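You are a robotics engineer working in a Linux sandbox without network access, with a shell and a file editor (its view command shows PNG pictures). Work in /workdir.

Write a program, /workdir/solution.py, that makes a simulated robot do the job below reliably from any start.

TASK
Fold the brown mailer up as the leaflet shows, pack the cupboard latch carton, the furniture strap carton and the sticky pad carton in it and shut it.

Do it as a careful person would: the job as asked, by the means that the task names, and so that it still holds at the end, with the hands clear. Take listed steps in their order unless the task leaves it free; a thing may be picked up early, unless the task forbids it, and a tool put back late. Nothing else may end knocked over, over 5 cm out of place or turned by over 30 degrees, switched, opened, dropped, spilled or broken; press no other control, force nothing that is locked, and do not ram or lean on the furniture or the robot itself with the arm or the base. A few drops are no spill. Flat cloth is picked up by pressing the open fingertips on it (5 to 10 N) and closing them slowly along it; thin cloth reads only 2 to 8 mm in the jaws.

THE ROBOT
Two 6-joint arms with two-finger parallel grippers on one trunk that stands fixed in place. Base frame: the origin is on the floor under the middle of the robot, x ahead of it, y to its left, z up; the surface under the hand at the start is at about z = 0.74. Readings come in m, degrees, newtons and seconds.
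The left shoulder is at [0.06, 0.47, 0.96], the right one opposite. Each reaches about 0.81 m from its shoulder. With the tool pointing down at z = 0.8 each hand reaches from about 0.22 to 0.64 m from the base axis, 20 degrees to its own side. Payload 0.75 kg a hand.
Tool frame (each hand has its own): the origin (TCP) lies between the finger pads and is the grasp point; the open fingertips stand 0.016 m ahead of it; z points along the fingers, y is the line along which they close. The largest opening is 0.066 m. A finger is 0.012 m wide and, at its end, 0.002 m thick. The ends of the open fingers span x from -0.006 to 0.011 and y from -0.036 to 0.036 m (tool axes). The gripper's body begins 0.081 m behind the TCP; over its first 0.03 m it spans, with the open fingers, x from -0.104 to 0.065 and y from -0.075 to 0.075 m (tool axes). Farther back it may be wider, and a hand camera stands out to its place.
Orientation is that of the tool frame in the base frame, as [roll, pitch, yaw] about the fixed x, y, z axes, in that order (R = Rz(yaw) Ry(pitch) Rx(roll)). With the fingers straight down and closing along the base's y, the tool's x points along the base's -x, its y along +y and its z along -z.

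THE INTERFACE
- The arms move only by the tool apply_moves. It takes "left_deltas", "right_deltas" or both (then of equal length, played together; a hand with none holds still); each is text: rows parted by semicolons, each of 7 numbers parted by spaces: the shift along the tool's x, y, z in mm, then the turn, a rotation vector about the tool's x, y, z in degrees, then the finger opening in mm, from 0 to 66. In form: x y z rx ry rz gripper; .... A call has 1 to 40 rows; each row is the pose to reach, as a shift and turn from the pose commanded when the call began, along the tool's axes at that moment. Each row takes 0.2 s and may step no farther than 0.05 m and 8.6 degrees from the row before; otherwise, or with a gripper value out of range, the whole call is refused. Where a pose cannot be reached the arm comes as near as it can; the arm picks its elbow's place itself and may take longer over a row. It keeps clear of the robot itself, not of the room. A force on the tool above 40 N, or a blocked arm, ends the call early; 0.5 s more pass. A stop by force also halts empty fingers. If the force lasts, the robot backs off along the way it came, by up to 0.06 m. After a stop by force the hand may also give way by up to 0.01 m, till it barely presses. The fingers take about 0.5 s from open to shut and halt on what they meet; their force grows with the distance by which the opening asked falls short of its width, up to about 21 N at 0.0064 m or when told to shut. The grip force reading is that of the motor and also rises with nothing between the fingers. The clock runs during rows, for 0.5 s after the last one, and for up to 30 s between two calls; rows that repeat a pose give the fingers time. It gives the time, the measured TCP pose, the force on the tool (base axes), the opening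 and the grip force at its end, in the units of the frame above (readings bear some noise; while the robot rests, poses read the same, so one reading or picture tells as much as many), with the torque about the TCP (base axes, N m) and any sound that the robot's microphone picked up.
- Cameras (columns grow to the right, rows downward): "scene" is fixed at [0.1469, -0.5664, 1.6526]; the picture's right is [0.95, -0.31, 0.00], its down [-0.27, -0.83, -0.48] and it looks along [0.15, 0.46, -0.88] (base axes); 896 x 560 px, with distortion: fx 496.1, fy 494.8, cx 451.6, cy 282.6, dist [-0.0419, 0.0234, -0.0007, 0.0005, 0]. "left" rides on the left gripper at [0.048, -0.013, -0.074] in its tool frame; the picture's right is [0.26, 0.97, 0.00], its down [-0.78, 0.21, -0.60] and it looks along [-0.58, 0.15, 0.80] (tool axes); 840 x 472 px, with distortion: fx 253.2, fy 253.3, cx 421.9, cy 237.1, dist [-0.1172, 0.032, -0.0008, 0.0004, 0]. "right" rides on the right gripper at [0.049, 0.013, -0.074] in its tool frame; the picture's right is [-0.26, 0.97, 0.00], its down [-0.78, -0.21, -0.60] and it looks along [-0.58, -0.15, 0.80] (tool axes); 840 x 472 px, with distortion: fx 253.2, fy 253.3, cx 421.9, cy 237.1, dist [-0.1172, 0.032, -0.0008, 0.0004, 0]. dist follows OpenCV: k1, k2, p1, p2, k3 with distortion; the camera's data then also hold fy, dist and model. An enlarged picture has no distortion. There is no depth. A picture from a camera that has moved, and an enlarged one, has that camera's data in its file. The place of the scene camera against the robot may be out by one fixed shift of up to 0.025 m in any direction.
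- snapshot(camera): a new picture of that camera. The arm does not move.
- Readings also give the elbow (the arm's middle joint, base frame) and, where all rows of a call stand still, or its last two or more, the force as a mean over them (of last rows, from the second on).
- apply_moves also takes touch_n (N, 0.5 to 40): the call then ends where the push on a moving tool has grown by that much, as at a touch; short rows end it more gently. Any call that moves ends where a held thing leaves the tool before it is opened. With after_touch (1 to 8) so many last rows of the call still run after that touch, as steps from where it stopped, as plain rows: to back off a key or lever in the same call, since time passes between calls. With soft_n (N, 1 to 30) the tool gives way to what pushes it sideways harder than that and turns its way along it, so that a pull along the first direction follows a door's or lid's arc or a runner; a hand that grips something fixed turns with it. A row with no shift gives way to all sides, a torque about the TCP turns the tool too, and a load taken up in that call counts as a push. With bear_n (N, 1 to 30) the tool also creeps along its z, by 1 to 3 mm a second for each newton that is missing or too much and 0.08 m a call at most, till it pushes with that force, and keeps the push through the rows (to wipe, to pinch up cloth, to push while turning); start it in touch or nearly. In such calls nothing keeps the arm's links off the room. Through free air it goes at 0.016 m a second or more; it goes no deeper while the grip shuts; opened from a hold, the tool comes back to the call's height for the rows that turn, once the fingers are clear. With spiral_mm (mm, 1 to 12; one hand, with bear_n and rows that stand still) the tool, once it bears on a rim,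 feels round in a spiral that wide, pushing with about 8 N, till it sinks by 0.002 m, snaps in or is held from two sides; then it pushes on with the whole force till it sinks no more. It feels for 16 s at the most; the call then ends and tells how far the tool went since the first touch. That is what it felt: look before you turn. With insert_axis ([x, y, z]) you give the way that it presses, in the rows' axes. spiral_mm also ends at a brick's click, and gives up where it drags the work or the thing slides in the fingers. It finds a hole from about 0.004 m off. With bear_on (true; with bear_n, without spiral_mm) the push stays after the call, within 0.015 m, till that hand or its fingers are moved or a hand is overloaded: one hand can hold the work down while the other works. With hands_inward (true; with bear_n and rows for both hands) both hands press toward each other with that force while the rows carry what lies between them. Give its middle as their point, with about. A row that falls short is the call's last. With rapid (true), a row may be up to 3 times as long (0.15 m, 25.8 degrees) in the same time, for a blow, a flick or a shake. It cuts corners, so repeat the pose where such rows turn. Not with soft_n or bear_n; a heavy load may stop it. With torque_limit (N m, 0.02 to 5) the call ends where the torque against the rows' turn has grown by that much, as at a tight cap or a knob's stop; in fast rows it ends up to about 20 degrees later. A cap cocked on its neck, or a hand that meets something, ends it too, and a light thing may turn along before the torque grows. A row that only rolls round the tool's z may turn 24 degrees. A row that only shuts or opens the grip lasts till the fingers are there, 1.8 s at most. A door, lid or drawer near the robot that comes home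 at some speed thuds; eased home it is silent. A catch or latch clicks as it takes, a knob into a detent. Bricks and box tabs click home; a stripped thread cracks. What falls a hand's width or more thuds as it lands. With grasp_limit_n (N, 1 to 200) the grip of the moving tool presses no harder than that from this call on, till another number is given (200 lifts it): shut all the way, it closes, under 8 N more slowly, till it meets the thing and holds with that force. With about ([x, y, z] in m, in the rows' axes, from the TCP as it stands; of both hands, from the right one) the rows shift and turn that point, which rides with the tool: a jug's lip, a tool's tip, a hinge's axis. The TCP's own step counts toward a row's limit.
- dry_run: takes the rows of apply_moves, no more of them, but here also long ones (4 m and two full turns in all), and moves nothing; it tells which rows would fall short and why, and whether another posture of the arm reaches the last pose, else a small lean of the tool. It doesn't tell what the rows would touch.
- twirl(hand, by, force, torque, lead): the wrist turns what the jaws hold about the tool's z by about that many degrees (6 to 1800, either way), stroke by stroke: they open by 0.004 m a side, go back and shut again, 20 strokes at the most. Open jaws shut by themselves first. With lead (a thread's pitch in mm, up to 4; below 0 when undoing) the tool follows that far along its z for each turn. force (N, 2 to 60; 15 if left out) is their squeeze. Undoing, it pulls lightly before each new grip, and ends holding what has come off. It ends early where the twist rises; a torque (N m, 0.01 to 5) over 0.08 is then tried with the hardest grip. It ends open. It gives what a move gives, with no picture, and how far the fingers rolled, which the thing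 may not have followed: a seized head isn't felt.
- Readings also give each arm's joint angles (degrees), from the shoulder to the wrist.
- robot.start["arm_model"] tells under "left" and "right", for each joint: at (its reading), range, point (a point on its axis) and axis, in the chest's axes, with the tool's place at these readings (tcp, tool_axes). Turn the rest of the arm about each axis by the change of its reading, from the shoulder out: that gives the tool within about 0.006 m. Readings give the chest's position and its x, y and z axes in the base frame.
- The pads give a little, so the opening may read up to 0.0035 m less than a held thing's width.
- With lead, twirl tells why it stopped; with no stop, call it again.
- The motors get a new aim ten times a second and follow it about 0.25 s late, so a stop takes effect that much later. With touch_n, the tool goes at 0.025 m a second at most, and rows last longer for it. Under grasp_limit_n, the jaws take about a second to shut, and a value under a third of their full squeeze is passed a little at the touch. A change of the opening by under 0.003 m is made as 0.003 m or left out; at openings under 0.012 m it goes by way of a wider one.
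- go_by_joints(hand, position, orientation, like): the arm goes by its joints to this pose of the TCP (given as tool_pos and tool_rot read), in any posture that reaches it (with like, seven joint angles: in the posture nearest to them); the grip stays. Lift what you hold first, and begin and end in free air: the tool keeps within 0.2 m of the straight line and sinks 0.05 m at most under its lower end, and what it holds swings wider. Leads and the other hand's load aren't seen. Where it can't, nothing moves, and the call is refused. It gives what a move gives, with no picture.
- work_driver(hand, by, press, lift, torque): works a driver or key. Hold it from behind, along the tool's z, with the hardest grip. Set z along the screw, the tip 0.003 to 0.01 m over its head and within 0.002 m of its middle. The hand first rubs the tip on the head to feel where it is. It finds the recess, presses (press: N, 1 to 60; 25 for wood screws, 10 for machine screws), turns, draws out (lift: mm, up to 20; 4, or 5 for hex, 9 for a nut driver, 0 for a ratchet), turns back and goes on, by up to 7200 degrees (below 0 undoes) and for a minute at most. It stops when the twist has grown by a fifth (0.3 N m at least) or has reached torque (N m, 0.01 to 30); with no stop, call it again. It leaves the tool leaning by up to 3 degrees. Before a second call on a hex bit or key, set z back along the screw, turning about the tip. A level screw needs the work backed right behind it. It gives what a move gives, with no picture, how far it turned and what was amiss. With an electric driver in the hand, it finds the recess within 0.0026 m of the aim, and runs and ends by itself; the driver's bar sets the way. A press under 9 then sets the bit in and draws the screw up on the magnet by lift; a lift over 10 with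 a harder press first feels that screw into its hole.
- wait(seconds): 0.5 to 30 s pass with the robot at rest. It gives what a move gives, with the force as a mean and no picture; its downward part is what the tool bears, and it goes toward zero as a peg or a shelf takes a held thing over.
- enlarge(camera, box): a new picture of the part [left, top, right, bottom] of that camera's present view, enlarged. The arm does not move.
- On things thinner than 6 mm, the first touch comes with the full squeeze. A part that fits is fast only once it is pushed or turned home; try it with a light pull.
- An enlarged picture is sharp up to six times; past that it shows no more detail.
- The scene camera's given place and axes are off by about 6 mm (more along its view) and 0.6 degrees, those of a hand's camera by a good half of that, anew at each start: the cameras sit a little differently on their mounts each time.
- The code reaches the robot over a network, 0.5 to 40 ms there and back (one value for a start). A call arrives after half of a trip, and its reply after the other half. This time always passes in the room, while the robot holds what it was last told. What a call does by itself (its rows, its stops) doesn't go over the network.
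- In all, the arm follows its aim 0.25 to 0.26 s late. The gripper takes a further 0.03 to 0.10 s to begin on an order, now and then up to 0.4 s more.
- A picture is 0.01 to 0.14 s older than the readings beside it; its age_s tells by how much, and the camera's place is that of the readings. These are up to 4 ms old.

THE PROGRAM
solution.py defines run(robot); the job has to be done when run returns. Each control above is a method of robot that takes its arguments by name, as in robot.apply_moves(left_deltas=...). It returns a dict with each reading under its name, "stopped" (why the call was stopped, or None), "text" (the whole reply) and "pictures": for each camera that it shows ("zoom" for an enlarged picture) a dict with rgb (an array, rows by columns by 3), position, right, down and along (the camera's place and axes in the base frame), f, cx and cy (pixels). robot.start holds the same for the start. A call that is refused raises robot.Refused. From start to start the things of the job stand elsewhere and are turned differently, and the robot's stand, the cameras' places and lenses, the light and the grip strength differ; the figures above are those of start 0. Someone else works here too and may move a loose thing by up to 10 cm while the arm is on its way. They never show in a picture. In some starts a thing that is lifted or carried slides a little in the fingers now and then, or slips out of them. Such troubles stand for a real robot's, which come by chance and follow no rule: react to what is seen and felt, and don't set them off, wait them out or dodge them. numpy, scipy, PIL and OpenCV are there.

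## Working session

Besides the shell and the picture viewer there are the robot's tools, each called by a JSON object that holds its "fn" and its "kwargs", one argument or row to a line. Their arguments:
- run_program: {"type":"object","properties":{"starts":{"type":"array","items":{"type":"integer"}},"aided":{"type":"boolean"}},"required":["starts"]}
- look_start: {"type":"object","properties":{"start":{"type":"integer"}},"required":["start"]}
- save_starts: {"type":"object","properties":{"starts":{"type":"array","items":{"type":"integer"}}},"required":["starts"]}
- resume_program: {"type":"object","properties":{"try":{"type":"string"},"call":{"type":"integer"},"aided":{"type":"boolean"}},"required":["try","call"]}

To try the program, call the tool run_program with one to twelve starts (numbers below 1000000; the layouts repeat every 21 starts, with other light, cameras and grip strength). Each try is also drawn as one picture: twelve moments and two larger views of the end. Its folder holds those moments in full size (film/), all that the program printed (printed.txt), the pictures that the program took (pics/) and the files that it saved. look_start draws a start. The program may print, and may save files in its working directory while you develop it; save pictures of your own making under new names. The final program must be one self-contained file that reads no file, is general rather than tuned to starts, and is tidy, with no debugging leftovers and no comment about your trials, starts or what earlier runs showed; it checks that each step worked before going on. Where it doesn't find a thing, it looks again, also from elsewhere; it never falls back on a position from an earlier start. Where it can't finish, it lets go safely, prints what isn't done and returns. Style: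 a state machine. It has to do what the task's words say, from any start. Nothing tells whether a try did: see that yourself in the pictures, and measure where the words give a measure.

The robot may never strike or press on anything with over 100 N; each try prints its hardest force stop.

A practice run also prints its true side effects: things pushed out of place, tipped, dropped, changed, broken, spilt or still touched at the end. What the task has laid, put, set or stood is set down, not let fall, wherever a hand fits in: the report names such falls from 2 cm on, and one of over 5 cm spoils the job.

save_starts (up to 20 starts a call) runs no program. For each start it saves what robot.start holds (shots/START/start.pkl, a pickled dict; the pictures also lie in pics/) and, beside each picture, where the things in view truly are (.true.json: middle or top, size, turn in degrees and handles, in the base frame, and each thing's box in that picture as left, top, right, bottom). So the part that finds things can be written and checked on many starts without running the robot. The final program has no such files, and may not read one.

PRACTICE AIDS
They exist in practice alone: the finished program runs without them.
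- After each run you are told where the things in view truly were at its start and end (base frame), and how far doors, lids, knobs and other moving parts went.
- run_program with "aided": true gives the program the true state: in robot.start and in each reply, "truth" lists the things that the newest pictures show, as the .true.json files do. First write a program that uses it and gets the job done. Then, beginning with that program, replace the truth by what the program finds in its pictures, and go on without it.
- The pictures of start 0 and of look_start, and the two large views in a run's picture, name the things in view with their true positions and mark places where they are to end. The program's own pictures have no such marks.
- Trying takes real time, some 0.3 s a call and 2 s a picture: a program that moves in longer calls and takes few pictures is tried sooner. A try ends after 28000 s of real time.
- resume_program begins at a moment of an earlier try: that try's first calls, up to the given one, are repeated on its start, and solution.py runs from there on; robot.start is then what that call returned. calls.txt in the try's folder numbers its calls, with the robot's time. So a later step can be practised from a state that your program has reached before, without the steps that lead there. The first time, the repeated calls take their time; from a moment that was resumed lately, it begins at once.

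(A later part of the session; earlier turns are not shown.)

{"fn": "resume_program", "kwargs": {
  "try": "024_start2",
  "call": 205,
  "aided": true
}}

```text
start 2: the program ran to its end; ended at 273 s after 33 calls; force stops 1, the hardest at 47 N; side effects: mailer is still touched; picture: runs/034_start2/film.png
truly, at the start (base frame, m): brown mailer middle [0.323, -0.035, 0.741], turned -109.0 degrees; cupboard latch carton middle [0.394, 0.347, 0.748], turned -29.0 degrees; brown mailer inside top [0.327, -0.036, 0.743], turned -109.0 degrees; furniture strap carton middle [0.433, -0.279, 0.748], turned 149.0 degrees; sticky pad carton middle [0.417, -0.375, 0.748], turned 26.0 degrees; brown mailer left front ear middle [0.275, 0.103, 0.741], turned to -0.0 degrees (shut 90.0, open 0.0); brown mailer left outer wall middle [0.364, 0.087, 0.741], turned to -0.0 degrees (shut 90.0, open 0.0); brown mailer front wall middle [0.237, -0.006, 0.741], turned to 0.0 degrees (shut 90.0, open 0.0); brown mailer left wall top middle [0.376, 0.123, 0.741], turned to 0.0 degrees (shut 90.0, open 0.0); brown mailer left inner wall middle [0.388, 0.158, 0.741], turned to 0.0 degrees (shut 90.0, open 0.0); brown mailer right inner wall middle [0.258, -0.227, 0.741], turned to 0.0 degrees (shut 90.0, open 0.0); brown mailer right wall top middle [0.27, -0.192, 0.741], turned to 0.0 degrees (shut 90.0, open 0.0); brown mailer right back ear middle [0.371, -0.172, 0.741], turned to 0.0 degrees (shut 90.0, open 0.0); brown mailer right outer wall middle [0.282, -0.156, 0.741], turned to -0.0 degrees (shut 90.0, open 0.0); brown mailer left back ear middle [0.445, 0.046, 0.741], turned to 0.0 degrees (shut 90.0, open 0.0); brown mailer right lid wing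 middle [0.459, -0.194, 0.741], turned to 0.0 degrees (shut 90.0, open 0.0)
truly, at the end (base frame, m): brown mailer middle [0.402, 0.021, 0.741], turned -93.0 degrees; cupboard latch carton middle [0.394, 0.347, 0.748], turned -29.0 degrees; furniture strap carton middle [0.455, -0.292, 0.748], turned 134.0 degrees; sticky pad carton middle [0.417, -0.375, 0.748], turned 26.0 degrees; brown mailer back wall middle [0.465, 0.018, 0.776], turned to 79.9 degrees (shut 90.0, open 0.0); brown mailer right outer wall middle [0.395, -0.107, 0.742], turned to 0.0 degrees (shut 90.0, open 0.0); brown mailer right back ear middle [0.463, -0.097, 0.773], turned to -12.8 degrees (shut 90.0, open 0.0); brown mailer front wall middle [0.312, 0.026, 0.742], turned to 0.0 degrees (shut 90.0, open 0.0); brown mailer left outer wall middle [0.41, 0.149, 0.742], turned to 0.1 degrees (shut 90.0, open 0.0); brown mailer left wall top middle [0.412, 0.187, 0.742], turned to -0.0 degrees (shut 90.0, open 0.0); brown mailer right front ear middle [0.306, -0.089, 0.742], turned to 0.3 degrees (shut 90.0, open 0.0); brown mailer left lid wing middle [0.486, 0.124, 0.863], turned to 0.0 degrees (shut 90.0, open 0.0); brown mailer left front ear middle [0.319, 0.141, 0.743], turned to 4.1 degrees (shut 90.0, open 0.0); brown mailer right wall top middle [0.393, -0.144, 0.742], turned to -0.2 degrees (shut 90.0, open 0.0); brown mailer left inner wall middle [0.414, 0.224, 0.742], turned to 0.0 degrees (shut 90.0, open 0.0); brown mailer left back ear middle [0.481, 0.129, 0.772], turned to -25.3 degrees (shut 90.0, open 0.0)
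truly, parts that move: brown mailer left front ear turns from 90 (shut) to 0 (open) degrees: -0 at the start, -0 to 4.1 on the way, 4.1 at the end; brown mailer left outer wall turns from 90 (shut) to 0 (open) degrees: -0 at the start, -0 to 0.1 on the way, 0.1 at the end; brown mailer front wall turns from 90 (shut) to 0 (open) degrees: 0 at the start, 0 to 0 on the way, 0 at the end; brown mailer left wall top turns from 90 (shut) to 0 (open) degrees: 0 at the start, 0 to 0 on the way, -0 at the end; brown mailer left inner wall turns from 90 (shut) to 0 (open) degrees: 0 at the start, 0 to 0 on the way, 0 at the end; brown mailer right inner wall turns from 90 (shut) to 0 (open) degrees: 0 at the start, 0 to 0.3 on the way, 0.2 at the end; brown mailer right wall top turns from 90 (shut) to 0 (open) degrees: 0 at the start, -0.2 to 0 on the way, -0.2 at the end; brown mailer right back ear turns from 90 (shut) to 0 (open) degrees: 0 at the start, -12.8 to 0 on the way, -12.8 at the end
  <2 obs> [393.8  19.4] -2.7  352/395 | lfe=0 rbe=-12 B 394 19 0 -2 t0
  <4 obs> [394.7  19.5] -2.7  196/212 | bw=80 lfe=0 rbe=-12 B 394 19 0 -2 t0
down at [ 3.4  -0.42  1.99]
edge at [ 2.1  -0.47 -0.07]
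lifted to [-5.03 -2.98 -1.96]
in l t240.7 tip [-102.7   91.2   11.5] err [ 0.8 -1.1  0.3] F [-2.3  2.   1.6] w14.6
pinch l t242.0 tip [-104.3   95.6    7.9] err [-0.8 -0.1 -0.4] F [1.3 0.2 2.1] w0.0
a90 l t246.2 tip [-45.3 101.8  52.5] err [11.3  2.2  4.1] F [ 3.5 -0.1 -5. ] w0.0
alone l t255.6 tip [-49.9 103.8  49.5] err [ 5.4  4.6 -3. ] F [ 2.  -0.6 -3.8] w0.0
a135 l t258.3 tip [-25.8 100.2  35.3] err [-0.6  4.2 -7. ] F [-3.4  2.2  1.4] w0.0
  <5 obs> [394.1  17.9] -2.7  67/84 | lbe=-25 lfe=4 rbe=-12 B 394 18 0 -2 t0
on r t265.8 tip [  1.9 -43.4  23.6] err [ 10.  -12.4 -13.3] F [ 0.  -0.1  2.4] w0.0
  [6 on] bw=80 lbe=-25 lfe=4 rbe=-12 B 394 18 0 -2 t0
CHECKPOINT onfront call 235
f20 a161 r t271.4 tip [  2.7 -48.5   1.6] err [  2.4 -17.  -20.1] F [-6.2 -8.1 10.4] w0.0
  [7 f] bw=80 lbe=-25 lfe=4 rbe=-12 B 395 19 0 -2 t0
FAILED Trouble a move ended early: stopped in row 5 (right hand): the force on the tool passed its limit at 47 N (the readings are from after the stop); the commanded pose is now the measured one [('run', 1065), ('fold_wall', 995), ('move', 295), ('send', 864), ('send', 282)] fold_wall(m,box,'front',C)
```

```bash
cd /workdir/dev; wc -l *.py; cat mk.sh; cat core.py
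```

```text
    81 base0.py
    70 box.py
    12 cal0.py
    28 cal1.py
    11 camlib.py
    60 chk.py
    19 col.py
   321 core.py
    11 d1.py
   140 devtools.py
    20 e1.py
    29 e2.py
    26 e3.py
    35 e4.py
    34 e5.py
    30 e6.py
     8 e7.py
    15 e8.py
     4 e9.py
    52 fake.py
    10 fing0.py
    39 fing1.py
    15 fr.py
     7 k.py
    22 kin.py
    13 mont.py
    20 plot.py
    73 pnp0.py
   154 prim.py
     7 sv.py
    14 t1.py
    16 topv.py
   198 track.py
    18 tt.py
   176 vision0.py
  1788 total
cd /workdir/dev; cat core.py vision0.py box.py track.py devtools.py prim.py $1 > ../solution.py; echo; echo "run=guarded(run)" >> ../solution.py
import numpy as np
import cv2
from scipy.ndimage import map_coordinates
from scipy.optimize import least_squares
from scipy.spatial.transform import Rotation

# Lengths are in millimetres and angles in degrees throughout.

# ---------------------------------------------------------------- geometry

X, Y, Z = np.eye(3)
TABLE = 740.0


def vec(*a):
    return np.array(a, float)


def unit(v):
    v = np.asarray(v, float)
    return v / np.linalg.norm(v, axis=-1, keepdims=True)


def cos(a):
    return np.cos(np.radians(a))


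def sin(a):
    return np.sin(np.radians(a))


def atan2(y, x):
    return np.degrees(np.arctan2(y, x))


def wrap(a, period=360.0):
    return (a + period / 2) % period - period / 2


def turn(v):
    """Rotation matrix of a rotation vector."""
    return cv2.Rodrigues(np.radians(np.asarray(v, float)))[0]


def turn_vector(R):
    return np.degrees(Rotation.from_matrix(R).as_rotvec())


def rot_x(a):
    c, s = cos(a), sin(a)
    return np.array([[1, 0, 0], [0, c, -s], [0, s, c]])


def rot_y(a):
    c, s = cos(a), sin(a)
    return np.array([[c, 0, s], [0, 1, 0], [-s, 0, c]])


def rot_z(a):
    c, s = cos(a), sin(a)
    return np.array([[c, -s, 0], [s, c, 0], [0, 0, 1]])


class Pose:
    """A rigid placement; a * b is b given in the frame a."""

    def __init__(self, p=(0, 0, 0), R=None):
        self.p = np.array(p, float)
        self.R = np.eye(3) if R is None else R

    def __mul__(self, other):
        return Pose(self.p + self.R @ other.p, self.R @ other.R)

    def __call__(self, points):
        return np.asarray(points, float) @ self.R.T + self.p

    def inverse(self):
        return Pose(-self.R.T @ self.p, self.R.T)

    def shifted(self, d):
        return Pose(self.p + d, self.R)

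    def nudged(self, x):
        """Shifted by x[:3] and turned about its own origin by x[3:]."""
        return Pose(self.p + x[:3], turn(x[3:]) @ self.R)

    def minus(self, other):
        return np.r_[self.p - other.p, turn_vector(self.R @ other.R.T)]


def on_table(x, y, yaw):
    return Pose((x, y, TABLE), rot_z(yaw))


def grip_axes(yaw, lean_x=0.0, lean_y=0.0):
    """Tool axes pointing down with the camera side toward `yaw`; the body leans toward +x and +y by the angles given."""
    return turn((-lean_y, lean_x, 0)) @ rot_z(yaw) @ np.diag([1.0, -1.0, -1.0])


class Trouble(Exception):
    """A step cannot go on as planned."""


# ---------------------------------------------------------------- arms

SIDE = {"left": 1, "right": -1}
UPPER_ARM, FOREARM, HAND = vec(59.55, 0, 300), 300.0, 199.8
FLANGE = np.array([[0, 0, 1.0], [0, 1, 0], [-1, 0, 0]])
TIP = Pose((2.6, 0, 16))
JOINT_LOW = vec(-170, -100, 14, -168, -100, -170)
JOINT_HIGH = vec(170, 68, 175, 168, 122, 170)
FRICTION = vec(0.16, 0.76, 0.42, 0.14, 0.2, 0.14)
SAG = vec(0, -0.85, 0, 0, 0, 0)
STIFFNESS = vec(1.3, 4.4, 4.4, 0.45, 1.8, 0.3) * 1000
CALIBRATION_SPREAD = np.r_[1, 1, 1.5, 3, 3, 4, [1.0] * 3, [0.4] * 3, [3.0] * 3, [0.5] * 3]
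WORK_MIDDLE = vec(330, 0, TABLE)


def forward(side, q):
    """Pose of the TCP, and a point on each joint's axis with its direction."""
    shoulder = vec(60, 470 * side, 960)
    waist = rot_z(-side * q[0])
    upper = waist @ rot_y(q[1])
    lower = upper @ rot_y(q[2] - 90)
    elbow = shoulder + upper @ UPPER_ARM
    wrist = elbow + lower[:, 0] * FOREARM
    rolled = lower @ rot_x(-side * q[3])
    hand = rolled @ rot_y(q[4]) @ rot_x(-side * q[5])
    points = np.array([shoulder, shoulder, elbow, wrist, wrist, wrist])
    axes = np.array([-side * Z, waist[:, 1], waist[:, 1], -side * lower[:, 0], rolled[:, 1], -side * hand[:, 0]])
    return Pose(wrist + hand[:, 0] * HAND, hand @ FLANGE), points, axes


def backward(side, pose, near):
    """Joint angles nearest to `near` that give the TCP's pose, or None."""
    w = pose.p - pose.R[:, 2] * HAND - vec(60, 470 * side, 960)
    reach, span, upper = np.hypot(w[0], w[1]), np.linalg.norm(w), np.linalg.norm(UPPER_ARM)
    if span >= upper + FOREARM:
        return None
    waist = atan2(w[1], w[0])
    rise = atan2(w[2], reach) + np.degrees(np.arccos((upper ** 2 + span ** 2 - FOREARM ** 2) / (2 * upper * span)))
    shoulder = atan2(UPPER_ARM[2], UPPER_ARM[0]) - rise
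    pitch = atan2(upper * sin(rise) - w[2], reach - upper * cos(rise))
    M = (rot_z(waist) @ rot_y(pitch)).T @ pose.R @ FLANGE.T
    bend = np.degrees(np.arccos(np.clip(M[0, 0], -1, 1)))
    roll, spin = -side * atan2(M[1, 0], -M[2, 0]), -side * atan2(M[0, 1], M[0, 2])
    arm = [-side * waist, shoulder, pitch + 90 - shoulder]
    options = [vec(*arm, near[3] + wrap(roll + flip - near[3]), sign * bend, near[5] + wrap(spin + flip - near[5]))
               for flip, sign in ((0, 1), (180, -1))]
    return min(options, key=lambda q: np.abs(q - near).sum())


class Arm:
    """One arm: its readings, its calibration and the aim last sent to it. Poses are those of the fingertips' middle."""

    def __init__(self, name, reply):
        self.name, self.side = name, SIDE[name]
        self.calibration = np.zeros(18)
        self.eye = Pose((48.6, -12.9 * self.side, -74.1), unit(np.array(
            [[0.2559 * self.side, 0.9667, 0], [-0.7758, 0.2053 * self.side, -0.5966], [-0.5768, 0.1527 * self.side, 0.8025]])).T)
        self.read(reply)
        self.opening = self.width
        self.rest_at(self.joints)

    def read(self, reply):
        angles = np.delete(np.array(reply[self.name + "_joint angles"], float), 2)
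        tcp = Pose(np.array(reply[self.name + "_tool_pos"]) * 1000,
                   Rotation.from_euler("xyz", reply[self.name + "_tool_rot"], degrees=True).as_matrix())
        pose, points, axes = forward(self.side, angles)
        J = np.vstack([np.radians(np.cross(axes, pose.p - points)).T / 0.06, axes.T / 0.04])
        error = tcp.minus(pose) / np.repeat([0.06, 0.04], 3)
        self.joints = angles + np.linalg.solve(J.T @ J + np.eye(6) / 0.04 ** 2, J.T @ error)
        self.width = reply[self.name + "_gripper_width"] * 1000
        self.force = np.array(reply[self.name + "_wrist_force"], float)

    def rest_at(self, q):
        self.aim, self.wanted, self.drag = q.copy(), q.copy(), np.zeros(6)

    def frames(self, calibration=None):
        c = self.calibration if calibration is None else calibration
        stand = Pose(WORK_MIDDLE + c[12:15], turn(c[15:18])) * Pose(-WORK_MIDDLE)
        return stand, c[:6], Pose(c[6:9], turn(c[9:12])) * TIP

    def pose_at(self, q, calibration=None):
        stand, offsets, tool = self.frames(calibration)
        return stand * forward(self.side, q + offsets)[0] * tool

    def joints_for(self, pose, near):
        stand, offsets, tool = self.frames()
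        q = backward(self.side, stand.inverse() * pose * tool.inverse(), near + offsets)
        return None if q is None else q - offsets

    @property
    def pose(self):
        return self.pose_at(self.joints)

    @property
    def goal(self):
        return self.pose_at(self.wanted)

    def camera_pose(self):
        return self.pose * TIP.inverse() * self.eye

    def yielding(self, q, push):
        """How far the joints' aim has to lie beyond q for the fingertips to push with the given force."""
        pose, points, axes = forward(self.side, q)
        return np.cross(axes, (pose * TIP).p - points) @ push / STIFFNESS


class Way:
    """A waypoint; what is left out stays as it was. `push` is a force to exert there, `dwell` a number of rows to stay,
    and `roomy` lets the hand roll the long way round where its last joint needs that."""

    def __init__(self, pose=None, opening=None, push=None, step=None, dwell=0, roomy=False):
        self.pose, self.opening, self.push, self.step, self.dwell, self.roomy = pose, opening, push, step, dwell, roomy


class Motion:
    """Turns waypoints into rows, leading each joint's aim by its friction."""

    def __init__(self, robot):
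        self.robot = robot
        self.arms = {name: Arm(name, robot.start) for name in SIDE}
        self.push = {name: np.zeros(3) for name in SIDE}
        self.reply = robot.start

    def take(self, reply):
        self.reply = reply
        for arm in self.arms.values():
            arm.read(reply)

    @staticmethod
    def line(arm, pose, target, q, pace, least, roomy):
        """Joint angles along the straight way from one pose to another."""
        d, roll = target.minus(pose), 0
        if roomy:
            tilt = np.cross(pose.R[:, 2], target.R[:, 2])
            d[3:] = tilt / (np.linalg.norm(tilt) + 1e-9) * atan2(np.linalg.norm(tilt), pose.R[:, 2] @ target.R[:, 2])
            tilted = Motion.line(arm, pose, pose.nudged(d), q, pace, 0, None)[-1]
            roll = wrap(arm.joints_for(target, tilted)[5]) - tilted[5]
        count = max(int(np.ceil(max(np.linalg.norm(d[:3]) / pace, np.hypot(np.linalg.norm(d[3:]), roll) / min(7, pace)) - 1e-3)), least, 1)
        joints, checked = [q], 5 if roomy is None else 6
        for t in np.arange(1, count + 1) / count:
            q = arm.joints_for(pose.nudged(d * t) * Pose(R=rot_z(-arm.side * roll * t)), q)
            if q is None or ((q < JOINT_LOW) | (q > JOINT_HIGH))[:checked].any() or np.abs(q - joints[-1]).max() > 40:
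                raise Trouble(f"the {arm.name} arm cannot reach {np.round(target.p)} {np.round(joints[-1])} {q}")
            joints.append(q)
        return joints[1:]

    def plan(self, arm, ways, step):
        """Rows (joints, opening, push) along the waypoints; raises Trouble where the arm cannot follow."""
        pose, q, opening, push, rows = arm.goal, arm.wanted, arm.opening, self.push[arm.name], []
        for way in ways:
            way = Way(way) if isinstance(way, Pose) else way
            target = way.pose or pose
            end_push = push if way.push is None else np.asarray(way.push, float)
            end_opening = opening if way.opening is None else way.opening
            line = self.line(arm, pose, target, q, way.step or step, int(np.ceil(np.linalg.norm(end_push - push) / 3)), way.roomy)
            rows += [(q, opening + (end_opening - opening) * t, push + (end_push - push) * t)
                     for q, t in zip(line, np.linspace(0, 1, len(line) + 1)[1:])]
            q = line[-1]
            rows += [rows[-1]] * way.dwell
            pose, opening, push = target, end_opening, end_push
        return rows

    def send(self, aims, **options):
        """aims: for each arm a list of (joint aim, opening)."""
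        for first in range(0, max(map(len, aims.values())), 40):
            text = {}
            for arm, rows in aims.items():
                origin = forward(arm.side, arm.aim)[0].inverse()
                steps = [(origin * forward(arm.side, q)[0], opening) for q, opening in rows[first:first + 40]]
                text[arm.name + "_deltas"] = "; ".join(
                    " ".join(f"{x:.3f}" for x in (*s.p, *turn_vector(s.R), np.clip(opening, 0, 66))) for s, opening in steps)
            self.take(self.robot.apply_moves(**text, **options))
            for arm, rows in aims.items():
                arm.aim, arm.opening = rows[first:first + 40][-1]
            if self.reply["stopped"] or "short" in self.reply["text"]:
                for arm in aims:
                    arm.rest_at(arm.joints)
                    self.push[arm.name] = np.zeros(3)
                raise Trouble(f"a move ended early: {self.reply['stopped'] or self.reply['text']}")

    def move(self, paths, step=25.0, free=True, **options):
        """Plays the waypoints of one arm or of both together; `free` tells that they end without a load."""
        plans = {arm: self.plan(arm, ways, step) for arm, ways in paths.items()}
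        length = max(map(len, plans.values()))
        aims = {}
        for arm, rows in plans.items():
            aims[arm] = []
            for q, opening, push in rows + [rows[-1]] * (length - len(rows)):
                arm.drag = np.clip(arm.drag + (q - arm.wanted) / 0.08, -1, 1)
                arm.wanted, self.push[arm.name] = q, push
                aims[arm].append((q + SAG + FRICTION * arm.drag + arm.yielding(q, push), opening))
        self.send(aims, **options)
        for arm in plans:
            if free and not self.push[arm.name].any():
                arm.aim = arm.aim - 0.6 * np.clip(arm.wanted - arm.joints, -1, 1) * np.abs(arm.drag)

    def settle(self, arm, within=0.7, tries=4):
        """Brings a free arm to its goal by correcting the aim of each joint that is off."""
        for _ in range(tries):
            if np.linalg.norm(arm.pose.p - arm.goal.p) < within:
                return
            error = arm.wanted - arm.joints
            off = np.abs(error) > vec(0.04, 0.04, 0.05, 0.12, 0.08, 0.3)
            arm.drag = np.where(off, np.sign(error), arm.drag)
            self.send({arm: [(np.where(off, arm.wanted + SAG + 0.9 * FRICTION * arm.drag, arm.aim), arm.opening)]})
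            arm.aim = arm.aim - 0.8 * off * np.clip(arm.wanted - arm.joints, -1, 1)

    def swing(self, arm, pose, near=None):
        """Goes to a pose in free air by the joints, which also makes the arm's aim known exactly."""
        q = arm.joints_for(pose, arm.wanted if near is None else near)
        if q is None:
            raise Trouble(f"the {arm.name} arm cannot reach {np.round(pose.p)}")
        tcp = forward(arm.side, q)[0]
        self.take(self.robot.go_by_joints(
            hand=arm.name, position=(tcp.p / 1000).tolist(),
            orientation=Rotation.from_matrix(tcp.R).as_euler("xyz", degrees=True).tolist(), like=np.insert(q, 2, 0).tolist()))
        arm.rest_at(arm.joints)
        self.push[arm.name] = np.zeros(3)
```

```bash
cd /workdir/dev; cat box.py; cat prim.py
```

```text
# ---------------------------------------------------------------- the mailer

# Each flap: the panel that it hangs on, a point of its crease and the way it points in the flat blank.
CREASES = {"front wall": ("base", (-56.5, 0), (-1, 0)), "back wall": ("base", (56.6, 0), (1, 0)),
           "lid": ("back wall", (125.8, 0), (1, 0)), "tuck flap": ("lid", (235.3, 0), (1, 0))}
for _side, _s in SIDE.items():
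    CREASES.update({f"{_side} front ear": ("front wall", (0, 90 * _s), (0, _s)),
                    f"{_side} back ear": ("back wall", (0, 90 * _s), (0, _s)),
                    f"{_side} outer wall": ("base", (0, 93.4 * _s), (0, _s)),
                    f"{_side} wall top": (f"{_side} outer wall", (0, 162.3 * _s), (0, _s)),
                    f"{_side} inner wall": (f"{_side} wall top", (0, 169.1 * _s), (0, _s)),
                    f"{_side} lid wing": ("lid", (0, 82 * _s), (0, _s))})


class Mailer:
    """The base's pose and the creases' angles. Points of any panel are given by their place in the flat blank."""

    def __init__(self, pose, angles=None):
        self.pose, self.angles = pose, dict.fromkeys(CREASES, 0.0) | (angles or {})

    def bent(self, angles):
        return Mailer(self.pose, self.angles | angles)

    @property
    def yaw(self):
        return atan2(self.pose.R[1, 0], self.pose.R[0, 0])

    def hinge(self, name):
        """A point on a crease, and the axis about which its flap rises."""
        parent, at, out = CREASES[name]
        pose = self.panel(parent)
        return pose(vec(*at, CARD / 2)), pose.R @ (out[1], -out[0], 0)

    def panel(self, name):
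        if name == "base":
            return self.pose
        parent, at, out = CREASES[name]
        pivot = vec(*at, CARD / 2)
        return self.panel(parent) * Pose(pivot, turn(vec(out[1], -out[0], 0) * self.angles[name])) * Pose(-pivot)


def tool_axes(body, camera):
    """Tool axes with the gripper's body in the direction `body` from the tips, and its camera as nearly toward `camera` as can be."""
    z = -unit(body)
    y = unit(np.cross(z, camera))
    return np.array([np.cross(y, z), y, z]).T


def finger_at(point, R, opening, toward):
    """Pose of the hand that has the inner edge of the fingertip on the side `toward` at a point."""
    return Pose(point - R[:, 1] * np.sign(R[:, 1] @ toward) * opening / 2, R)


def _panels():
    halves = {"front ear": [(-59.6, 90), (-123.1, 90), (-121.7, 116), (-107.9, 141.5), (-63, 141.5), (-59.6, 138)],
              "back ear": [(59.6, 90), (59.6, 138), (63, 141.5), (107.9, 141.5), (121.7, 116), (123.1, 90)],
              "outer wall": [(-57.9, 93.4), (-57.9, 162.3), (57.9, 162.3), (57.9, 93.4)],
              "wall top": [(-57.9, 162.3), (-53.6, 169.1), (53.6, 169.1), (57.9, 162.3)],
              "inner wall": [(-53.6, 169.1), (-51, 234.8), (51, 234.8), (53.6, 169.1)],
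              "lid wing": [(128.5, 82), (129, 90), (132.5, 100), (146, 119), (160, 131.5), (174, 141), (207.3, 141), (228, 82)]}
    panels = {f"{side} {name}": (np.array(corners, float) * (1, s))[::s] for name, corners in halves.items() for side, s in SIDE.items()}
    for name, half in {"base": [(-56.5, 93.4), (56.6, 93.4)], "front wall": [(-125.4, 90), (-56.5, 90)], "back wall": [(56.6, 90), (125.8, 90)],
                       "lid": [(125.8, 82), (235.3, 82)], "tuck flap": [(235.3, 77), (278, 77), (288, 74), (295, 67), (297.5, 57)]}.items():
        panels[name] = np.vstack([half, (np.array(half) * (1, -1))[::-1]])
    return panels


PANELS = _panels()


def press(m, A, B, point, body, camera, force=12, opening=0, rise=40):
    P = lambda z: B * Pose(vec(*point, z), tool_axes(body, camera))
    m.move({A: [Way(P(rise), opening), P(10)]}, step=30)
    m.move({A: [Way(P(CARD), step=4), Way(push=(0, 0, -force))]}, free=False)


def let_up(m, arms, rise=30):
    m.move({A: [Way(A.pose, push=(0, 0, 0)), A.pose.shifted((0, 0, rise))] for A in arms}, step=15, free=False)


def slide(m, box, target, force=12):
    L, R = m.arms['left'], m.arms['right']
    P = lambda B, A, z: Pose(B((0, 190 * A.side, z)), tool_axes(Z, (0, A.side, 0)))
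    m.move({A: [Way(P(box.pose, A, 60), 0), P(box.pose, A, 10)] for A in (L, R)}, step=35)
    m.move({A: [Way(P(box.pose, A, CARD), step=4), Way(push=(0, 0, -force))] for A in (L, R)}, free=False)
    start = {A: box.pose.inverse()(A.pose.p) * (1, 1, 0) + (0, 0, CARD) for A in (L, R)}
    d = target.minus(box.pose)
    pull = {A: unit(target(start[A]) - box.pose(start[A])) * .6 * force - force * Z for A in (L, R)}
    m.move({A: [Way(push=pull[A])] + [Way(Pose(box.pose.nudged(d * t)(start[A]), A.goal.R)) for t in (.33, .66, 1)] for A in (L, R)}, step=12, free=False)
    for A in (L, R): rep(m, A, 'slid')
    box.pose = target
    let_up(m, (L, R), 50)


def true_box(m, box):
    T = m.robot.truth; t = T['brown mailer']
    box.pose = on_table(t['centre'][0] * 1000 - 3.7, t['centre'][1] * 1000 + 3.3, t['yaw'] + 90.8)
    for k in CREASES:
        if k in T and k in m.robot.fresh: box.angles[k] = T[k]['now']
    return box.pose


def lift_edge(m, A, box, name, point, top, cam, force=7, w=50):
    """Friction-lifts the flap by its free edge at the flat point."""
    B = box.pose; out = vec(*CREASES[name][2], 0)
    def way(a, gap, z, push, step):
        F = box.bent({name: a}).panel(name)
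        R = B.R @ tool_axes(Z + out * np.tan(np.radians(8 + a / 3)), cam)
        return Way(finger_at(F(vec(*point, z) + gap * out), R, w, B.R @ out), w, push=push, step=step)
    o = B.R @ out
    tip = lambda: B.inverse()(A.pose(np.sign(A.pose.R[:, 1] @ o) * vec(0, A.width / 2, 0)))
    m.move({A: [way(0, 3.5, 30, (0, 0, 0), 30), way(0, 3.5, 10, None, 20)]}); m.settle(A)
    m.move({A: [way(0, 3.5, 0, None, 3), Way(push=(0, 0, -5))]}, free=False)
    print('down at', tip() - (*point, 0))
    m.move({A: [way(0, 0, 0, -force * o - 4 * Z, 2), Way(push=-force * o - 2 * Z, dwell=1)]}, free=False)
    print('edge at', tip() - (*point, 0))
    m.move({A: [way(a, 0, 1, -force * (o * cos(a) + Z * sin(a)), 5) for a in np.linspace(0, top, 1 + top // 9)[1:]]}, free=False)
    print('lifted to', tip() - B.inverse()(box.bent({name: top}).panel(name)(vec(*point, 1))))


SWING = {"back": dict(su=1, cam=-1, ear=(50, 42, 25, 0, -25, -48, -62), beta=(15, 15, 15, 15, 15, 15, 15), hold=-22),
         "front": dict(su=-1, cam=-1, ear=(50, 42, 25, 0, -25, -45, -55), beta=(0, 10, 24, 29, 29, 29, 29), hold=-12)}


def fold_wall(m, box, end, C):
    L, R = m.arms['left'], m.arms['right']; S = SWING[end]; su = S['su']; wall, ear = end + ' wall', f'left {end} ear'
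    press(m, R, box.pose, (S['hold'], -15), (0, -.15, 1), (0, -1, 0), 22, rise=100)
    m.move({L: [Way(box.pose * Pose((101 * su, 125, 45), tool_axes((0, .15, 1), (-1, 0, 0))), 50)]}); observe(m, box, [L, R], 6)
    lift_edge(m, L, box, ear, (101 * su, 141.5), 50, (-1, 0, 0), force=6)
    r = [47]
    def fork(a, w=0, out=9, push=None, z=1.4, beta=None):
        e, b = (np.interp(a, (0, 30, 60, 90, 110, 130, 150), S[k]) for k in ('ear', 'beta')); b = b if beta is None else beta
        E = box.bent({wall: a, ear: e}).panel(ear)
        return Way(E * Pose((su * (56.5 + r[0]), 90 + out, z), tool_axes((su * sin(b), cos(b), 0), (S['cam'], 0, 0))), w, push=push)
    def force(a, radial=0):
        W = box.bent({wall: a}).panel(wall).R
        return W[:, 2] * 4 * (.45 * a + 6) / r[0] - su * radial * W[:, 0]
    m.move({L: [fork(0, 30, 45, (0, 0, 0), 15, 0), fork(0, 14, 25, z=6), fork(0, 14, 9, z=6)]}, step=10, free=False); rep(m, L, 'in', box.pose)
    m.move({L: [fork(0), Way(dwell=2)]}, free=False); rep(m, L, 'pinch', box.pose)
    m.move({L: [fork(x, push=force(x)) for x in np.linspace(0, 90, 10)[1:]]}, step=10, free=False); rep(m, L, 'a90', box.pose)
    box.angles[wall] = 90
    if not globals().get('FAKE'): r[0] = L.pose.p[2] - TABLE - 1.4 - 9 * sin(S['beta'][3]) * 0
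    m.move({L: [fork(92, push=force(92, 6))]}, free=False)
    let_up(m, [R], 15); m.move({R: [R.goal.shifted((0, 0, 70)), R.goal.shifted((0, -160, 70))]})
    press(m, R, box.pose, (0, -185), Z, (0, -1, 0), 18, rise=60); rep(m, L, 'alone', box.pose)
    m.move({L: [fork(x, push=force(x, 4)) for x in np.linspace(92, 135, 6)[1:]]}, step=10, free=False); rep(m, L, 'a135', box.pose)
    m.move({L: [fork(141, push=force(141, 2) - 3 * Z)]}, step=10, free=False)
    B = box.pose; RR = B.R @ tool_axes((su * .2, -.1, 1), (0, -1, 0))
    def on(a, up=0, f=0, **k):
        W = box.bent({wall: a}).panel(wall); return Way(Pose(W((su * (56.5 + 60), -30, -up)), RR), 0, push=f * unit(W.R[:, 2] - Z), **k)
    let_up(m, [R], 90); observe(m, box, [R], 12)
    m.move({R: [Way(on(140).pose.shifted((0, 0, 45))), on(140, 6), on(142, step=4), on(145, f=12, step=5)]}, free=False); rep(m, R, 'on', B)
    box.angles[wall] = 145
    m.move({L: [Way(L.pose, push=(0, 0, 0)), Way(opening=30, dwell=2), Way(L.pose * Pose((0, 0, -70)))]}, step=15, free=False); film(m, C, 400, 'on')
    checkpoint(m, 'on' + end, box=box)
    for f in (20, 27, 32, 32):
        a = 180 - np.degrees(np.arcsin((R.pose.p[2] - TABLE - 2.8) / 60))
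        m.move({R: [on(a + 1, f=f, dwell=2)]}, free=False); rep(m, R, 'f%d a%.0f' % (f, a), B); film(m, C, 400, 'f')
    m.move({R: [on(155), on(140), Way(on(140).pose.shifted((0, -110, 10))), Way(on(140).pose.shifted((0, -160, 60)))]}, step=15, free=False); film(m, C, 400, 'free')
    m.robot.wait(seconds=20); film(m, C, 400, 'free')


def hold_base(m, A, box, u=-14, v=40, force=20, cam=1):
    s = A.side
    R = tool_axes((0, .22 * s, 1), (0, s * cam, 0))
    m.move({A: [Way(box.pose * Pose((u - 10, 220 * s, 130), R), 0, roomy=True)]}, step=35)
    press(m, A, box.pose, (u, v * s), (0, .22 * s, 1), (0, s * cam, 0), force, rise=110)


def fold_ear(m, A, box, end, C):
    s, su = A.side, SWING[end]['su']; W = box.panel(end + ' wall')
    def at(y, z, w, late=0, back=0, **k):
        beta, h = (33 - 10 * late, 18 + 20 * late) if end == 'back' else (43, 18)
        R = W.R @ tool_axes((su * sin(beta), s * cos(beta), 0), (-1, 0, 0))
        return Way(finger_at(W((su * (56.5 + h), s * (90 + y), z)) - back * R[:, 2], R, w, W.R[:, 2]), w, **k)
    z0 = min(-12, 52 * sin(box.angles[f'{A.name} {end} ear']) - 16)
    m.move({A: [Way(Pose(box.pose((0, 230 * s, 110)), at(0, 0, 0).pose.R), 0, roomy=True, step=35), at(38, z0, 0, back=70), at(38, z0, 0)]}, step=25)
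    m.move({A: [at(39, 8, 0), at(32, 24, 0), at(18, 35, 44), at(0, 37, 46)]}, step=10, free=False)
    rep(m, A, 'e90', box.pose); film(m, C, 500, 'e90')
    m.move({A: [at(-16, 30, 35, .4), at(-25, 18, 22, 1)]}, step=10, free=False)
    rep(m, A, 'swept', box.pose); film(m, C, 500, 'swept')
    m.move({A: [at(-25, 1.4, 0, 1), Way(dwell=2)]}, step=8, free=False); rep(m, A, 'pinch', box.pose); film(m, C, 500, 'pinch')
    m.move({A: [at(-20, 30, 36, 1), Way(dwell=1), at(0, 37, 46, 1), at(0, 37, 46, 1, back=90)]}, step=15, free=False)


def roll_side(m, A, H, box, C, raised=False):
    s, B = A.side, box.pose; n = A.name; o = B.R @ (0, s, 0)
    def at(h1, h23, d, lean, w=0, f=-1, gap=0, z=0, **k):
        h2 = np.interp(h23, (0, 60, 130, 180), (0, 12, 16, 80))
        b = box.bent({n + ' outer wall': h1, n + ' wall top': h2, n + ' inner wall': h23 - h2})
        P = b.panel(n + ' inner wall')((-3, s * (169.1 + d + gap), z)); R = B.R @ rot_x(-s * lean) @ tool_axes((-.27 * min(1, h1 / 45), 0, 1), -X)
        if w is None:
            O = b.panel(n + ' outer wall').inverse(); y = R[:, 1] * np.sign(R[:, 1] @ o)
            w = min(64, (-1.5 - O(P)[2]) / (O.R @ y)[2])
        return Way(finger_at(P, R, w, f * o), w, **k)
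    E = 65.7
    if not raised:
        m.move({A: [Way(Pose(B((0, 240 * s, 100)), at(0, 0, 0, 8).pose.R), 40, roomy=True, step=35), at(0, 0, E, 8, 40, 1, gap=3.5, z=45)]}); observe(m, box, [A, H], 6); B = box.pose
        lift_edge(m, A, box, n + ' inner wall', (-3, 234.8 * s), 75, (-1, 0, 0), force=6, w=40)
        m.move({A: [Way(A.pose.shifted((0, 0, 15)), push=(0, 0, 0)), Way(Pose(B((-3, 245 * s, 70)), at(0, 0, 0, 25).pose.R), 30)]}, step=15, free=False)
        box.angles[n + ' inner wall'] = 30
        observe(m, box, [A, H], 6, seek={n + ' inner wall': 30}); B = box.pose
        checkpoint(m, 'raised' + n, box=box)
    a0 = box.angles[n + ' inner wall'] + box.angles[n + ' wall top']
    def under(a, off=0):
        w = at(0, a, E, 45, f=0); w.pose = w.pose.shifted(B.R @ (0, s * (-7 + 1.2 + off), -19)); w.pose.p[2] = max(w.pose.p[2], TABLE + 5); return w
    m.move({A: [Way(under(a0, 30).pose.shifted((0, 0, 40)), 0), under(a0, 15), under(a0)] + [under(a) for a in np.linspace(a0, 65, 4)[1:]]}, step=12, free=False)
    m.move({A: [at(*x) for x in ((0, 78, 44, 45), (8, 85, 41, 42), (25, 88, 40, 38), (45, 90, 40, 30), (45, 90, 40, 30, 30), (48, 90, 40, 28, 62))] + [Way(dwell=1)]}, step=10, free=False)
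    rep(m, A, 'h45', B); film(m, C, 500, 'h45')
    m.move({A: [at(62, 92, 40, 26, 62), at(75, 95, 40, 24, 58), at(84, 102, 40, 20, None), at(88, 115, 40, 15, None)]}, step=10, free=False)
    rep(m, A, 'h90', B); film(m, C, 500, 'h90')
    checkpoint(m, 'h90' + n, box=box)
    m.move({A: [at(89, 135, 42, 10, None), at(89, 150, 44, 5, None)]}, step=8, free=False)
    rep(m, A, 'h150', B); film(m, C, 300, 'h150')
    m.move({A: [at(90, 165, 45, 2, None)]}, step=8, free=False)
    rep(m, A, 'h165', B); film(m, C, 300, 'h165')
    m.move({A: [Way(Pose(B((-3, 90 * s, 27)), at(90, 0, 0, 0).pose.R), 0), Way(dwell=3)]}, step=8, free=False)
    rep(m, A, 'squeezed', B); film(m, C, 300, 'squeezed'); print([l for l in m.reply['text'].split('\n') if not l.startswith(('left_', 'right_', 'chest', 't:'))])
    m.move({A: [Way(push=(0, 0, -15)), Way(dwell=2)]}, free=False)
    rep(m, A, 'pressed', B); film(m, C, 300, 'pressed'); print([l for l in m.reply['text'].split('\n') if not l.startswith(('left_', 'right_', 'chest', 't:'))])
    m.move({A: [Way(A.pose, push=(0, 0, 0)), Way(opening=30, dwell=3)]}, free=False)
    rep(m, A, 'opened', B); film(m, C, 500, 'opened')
```

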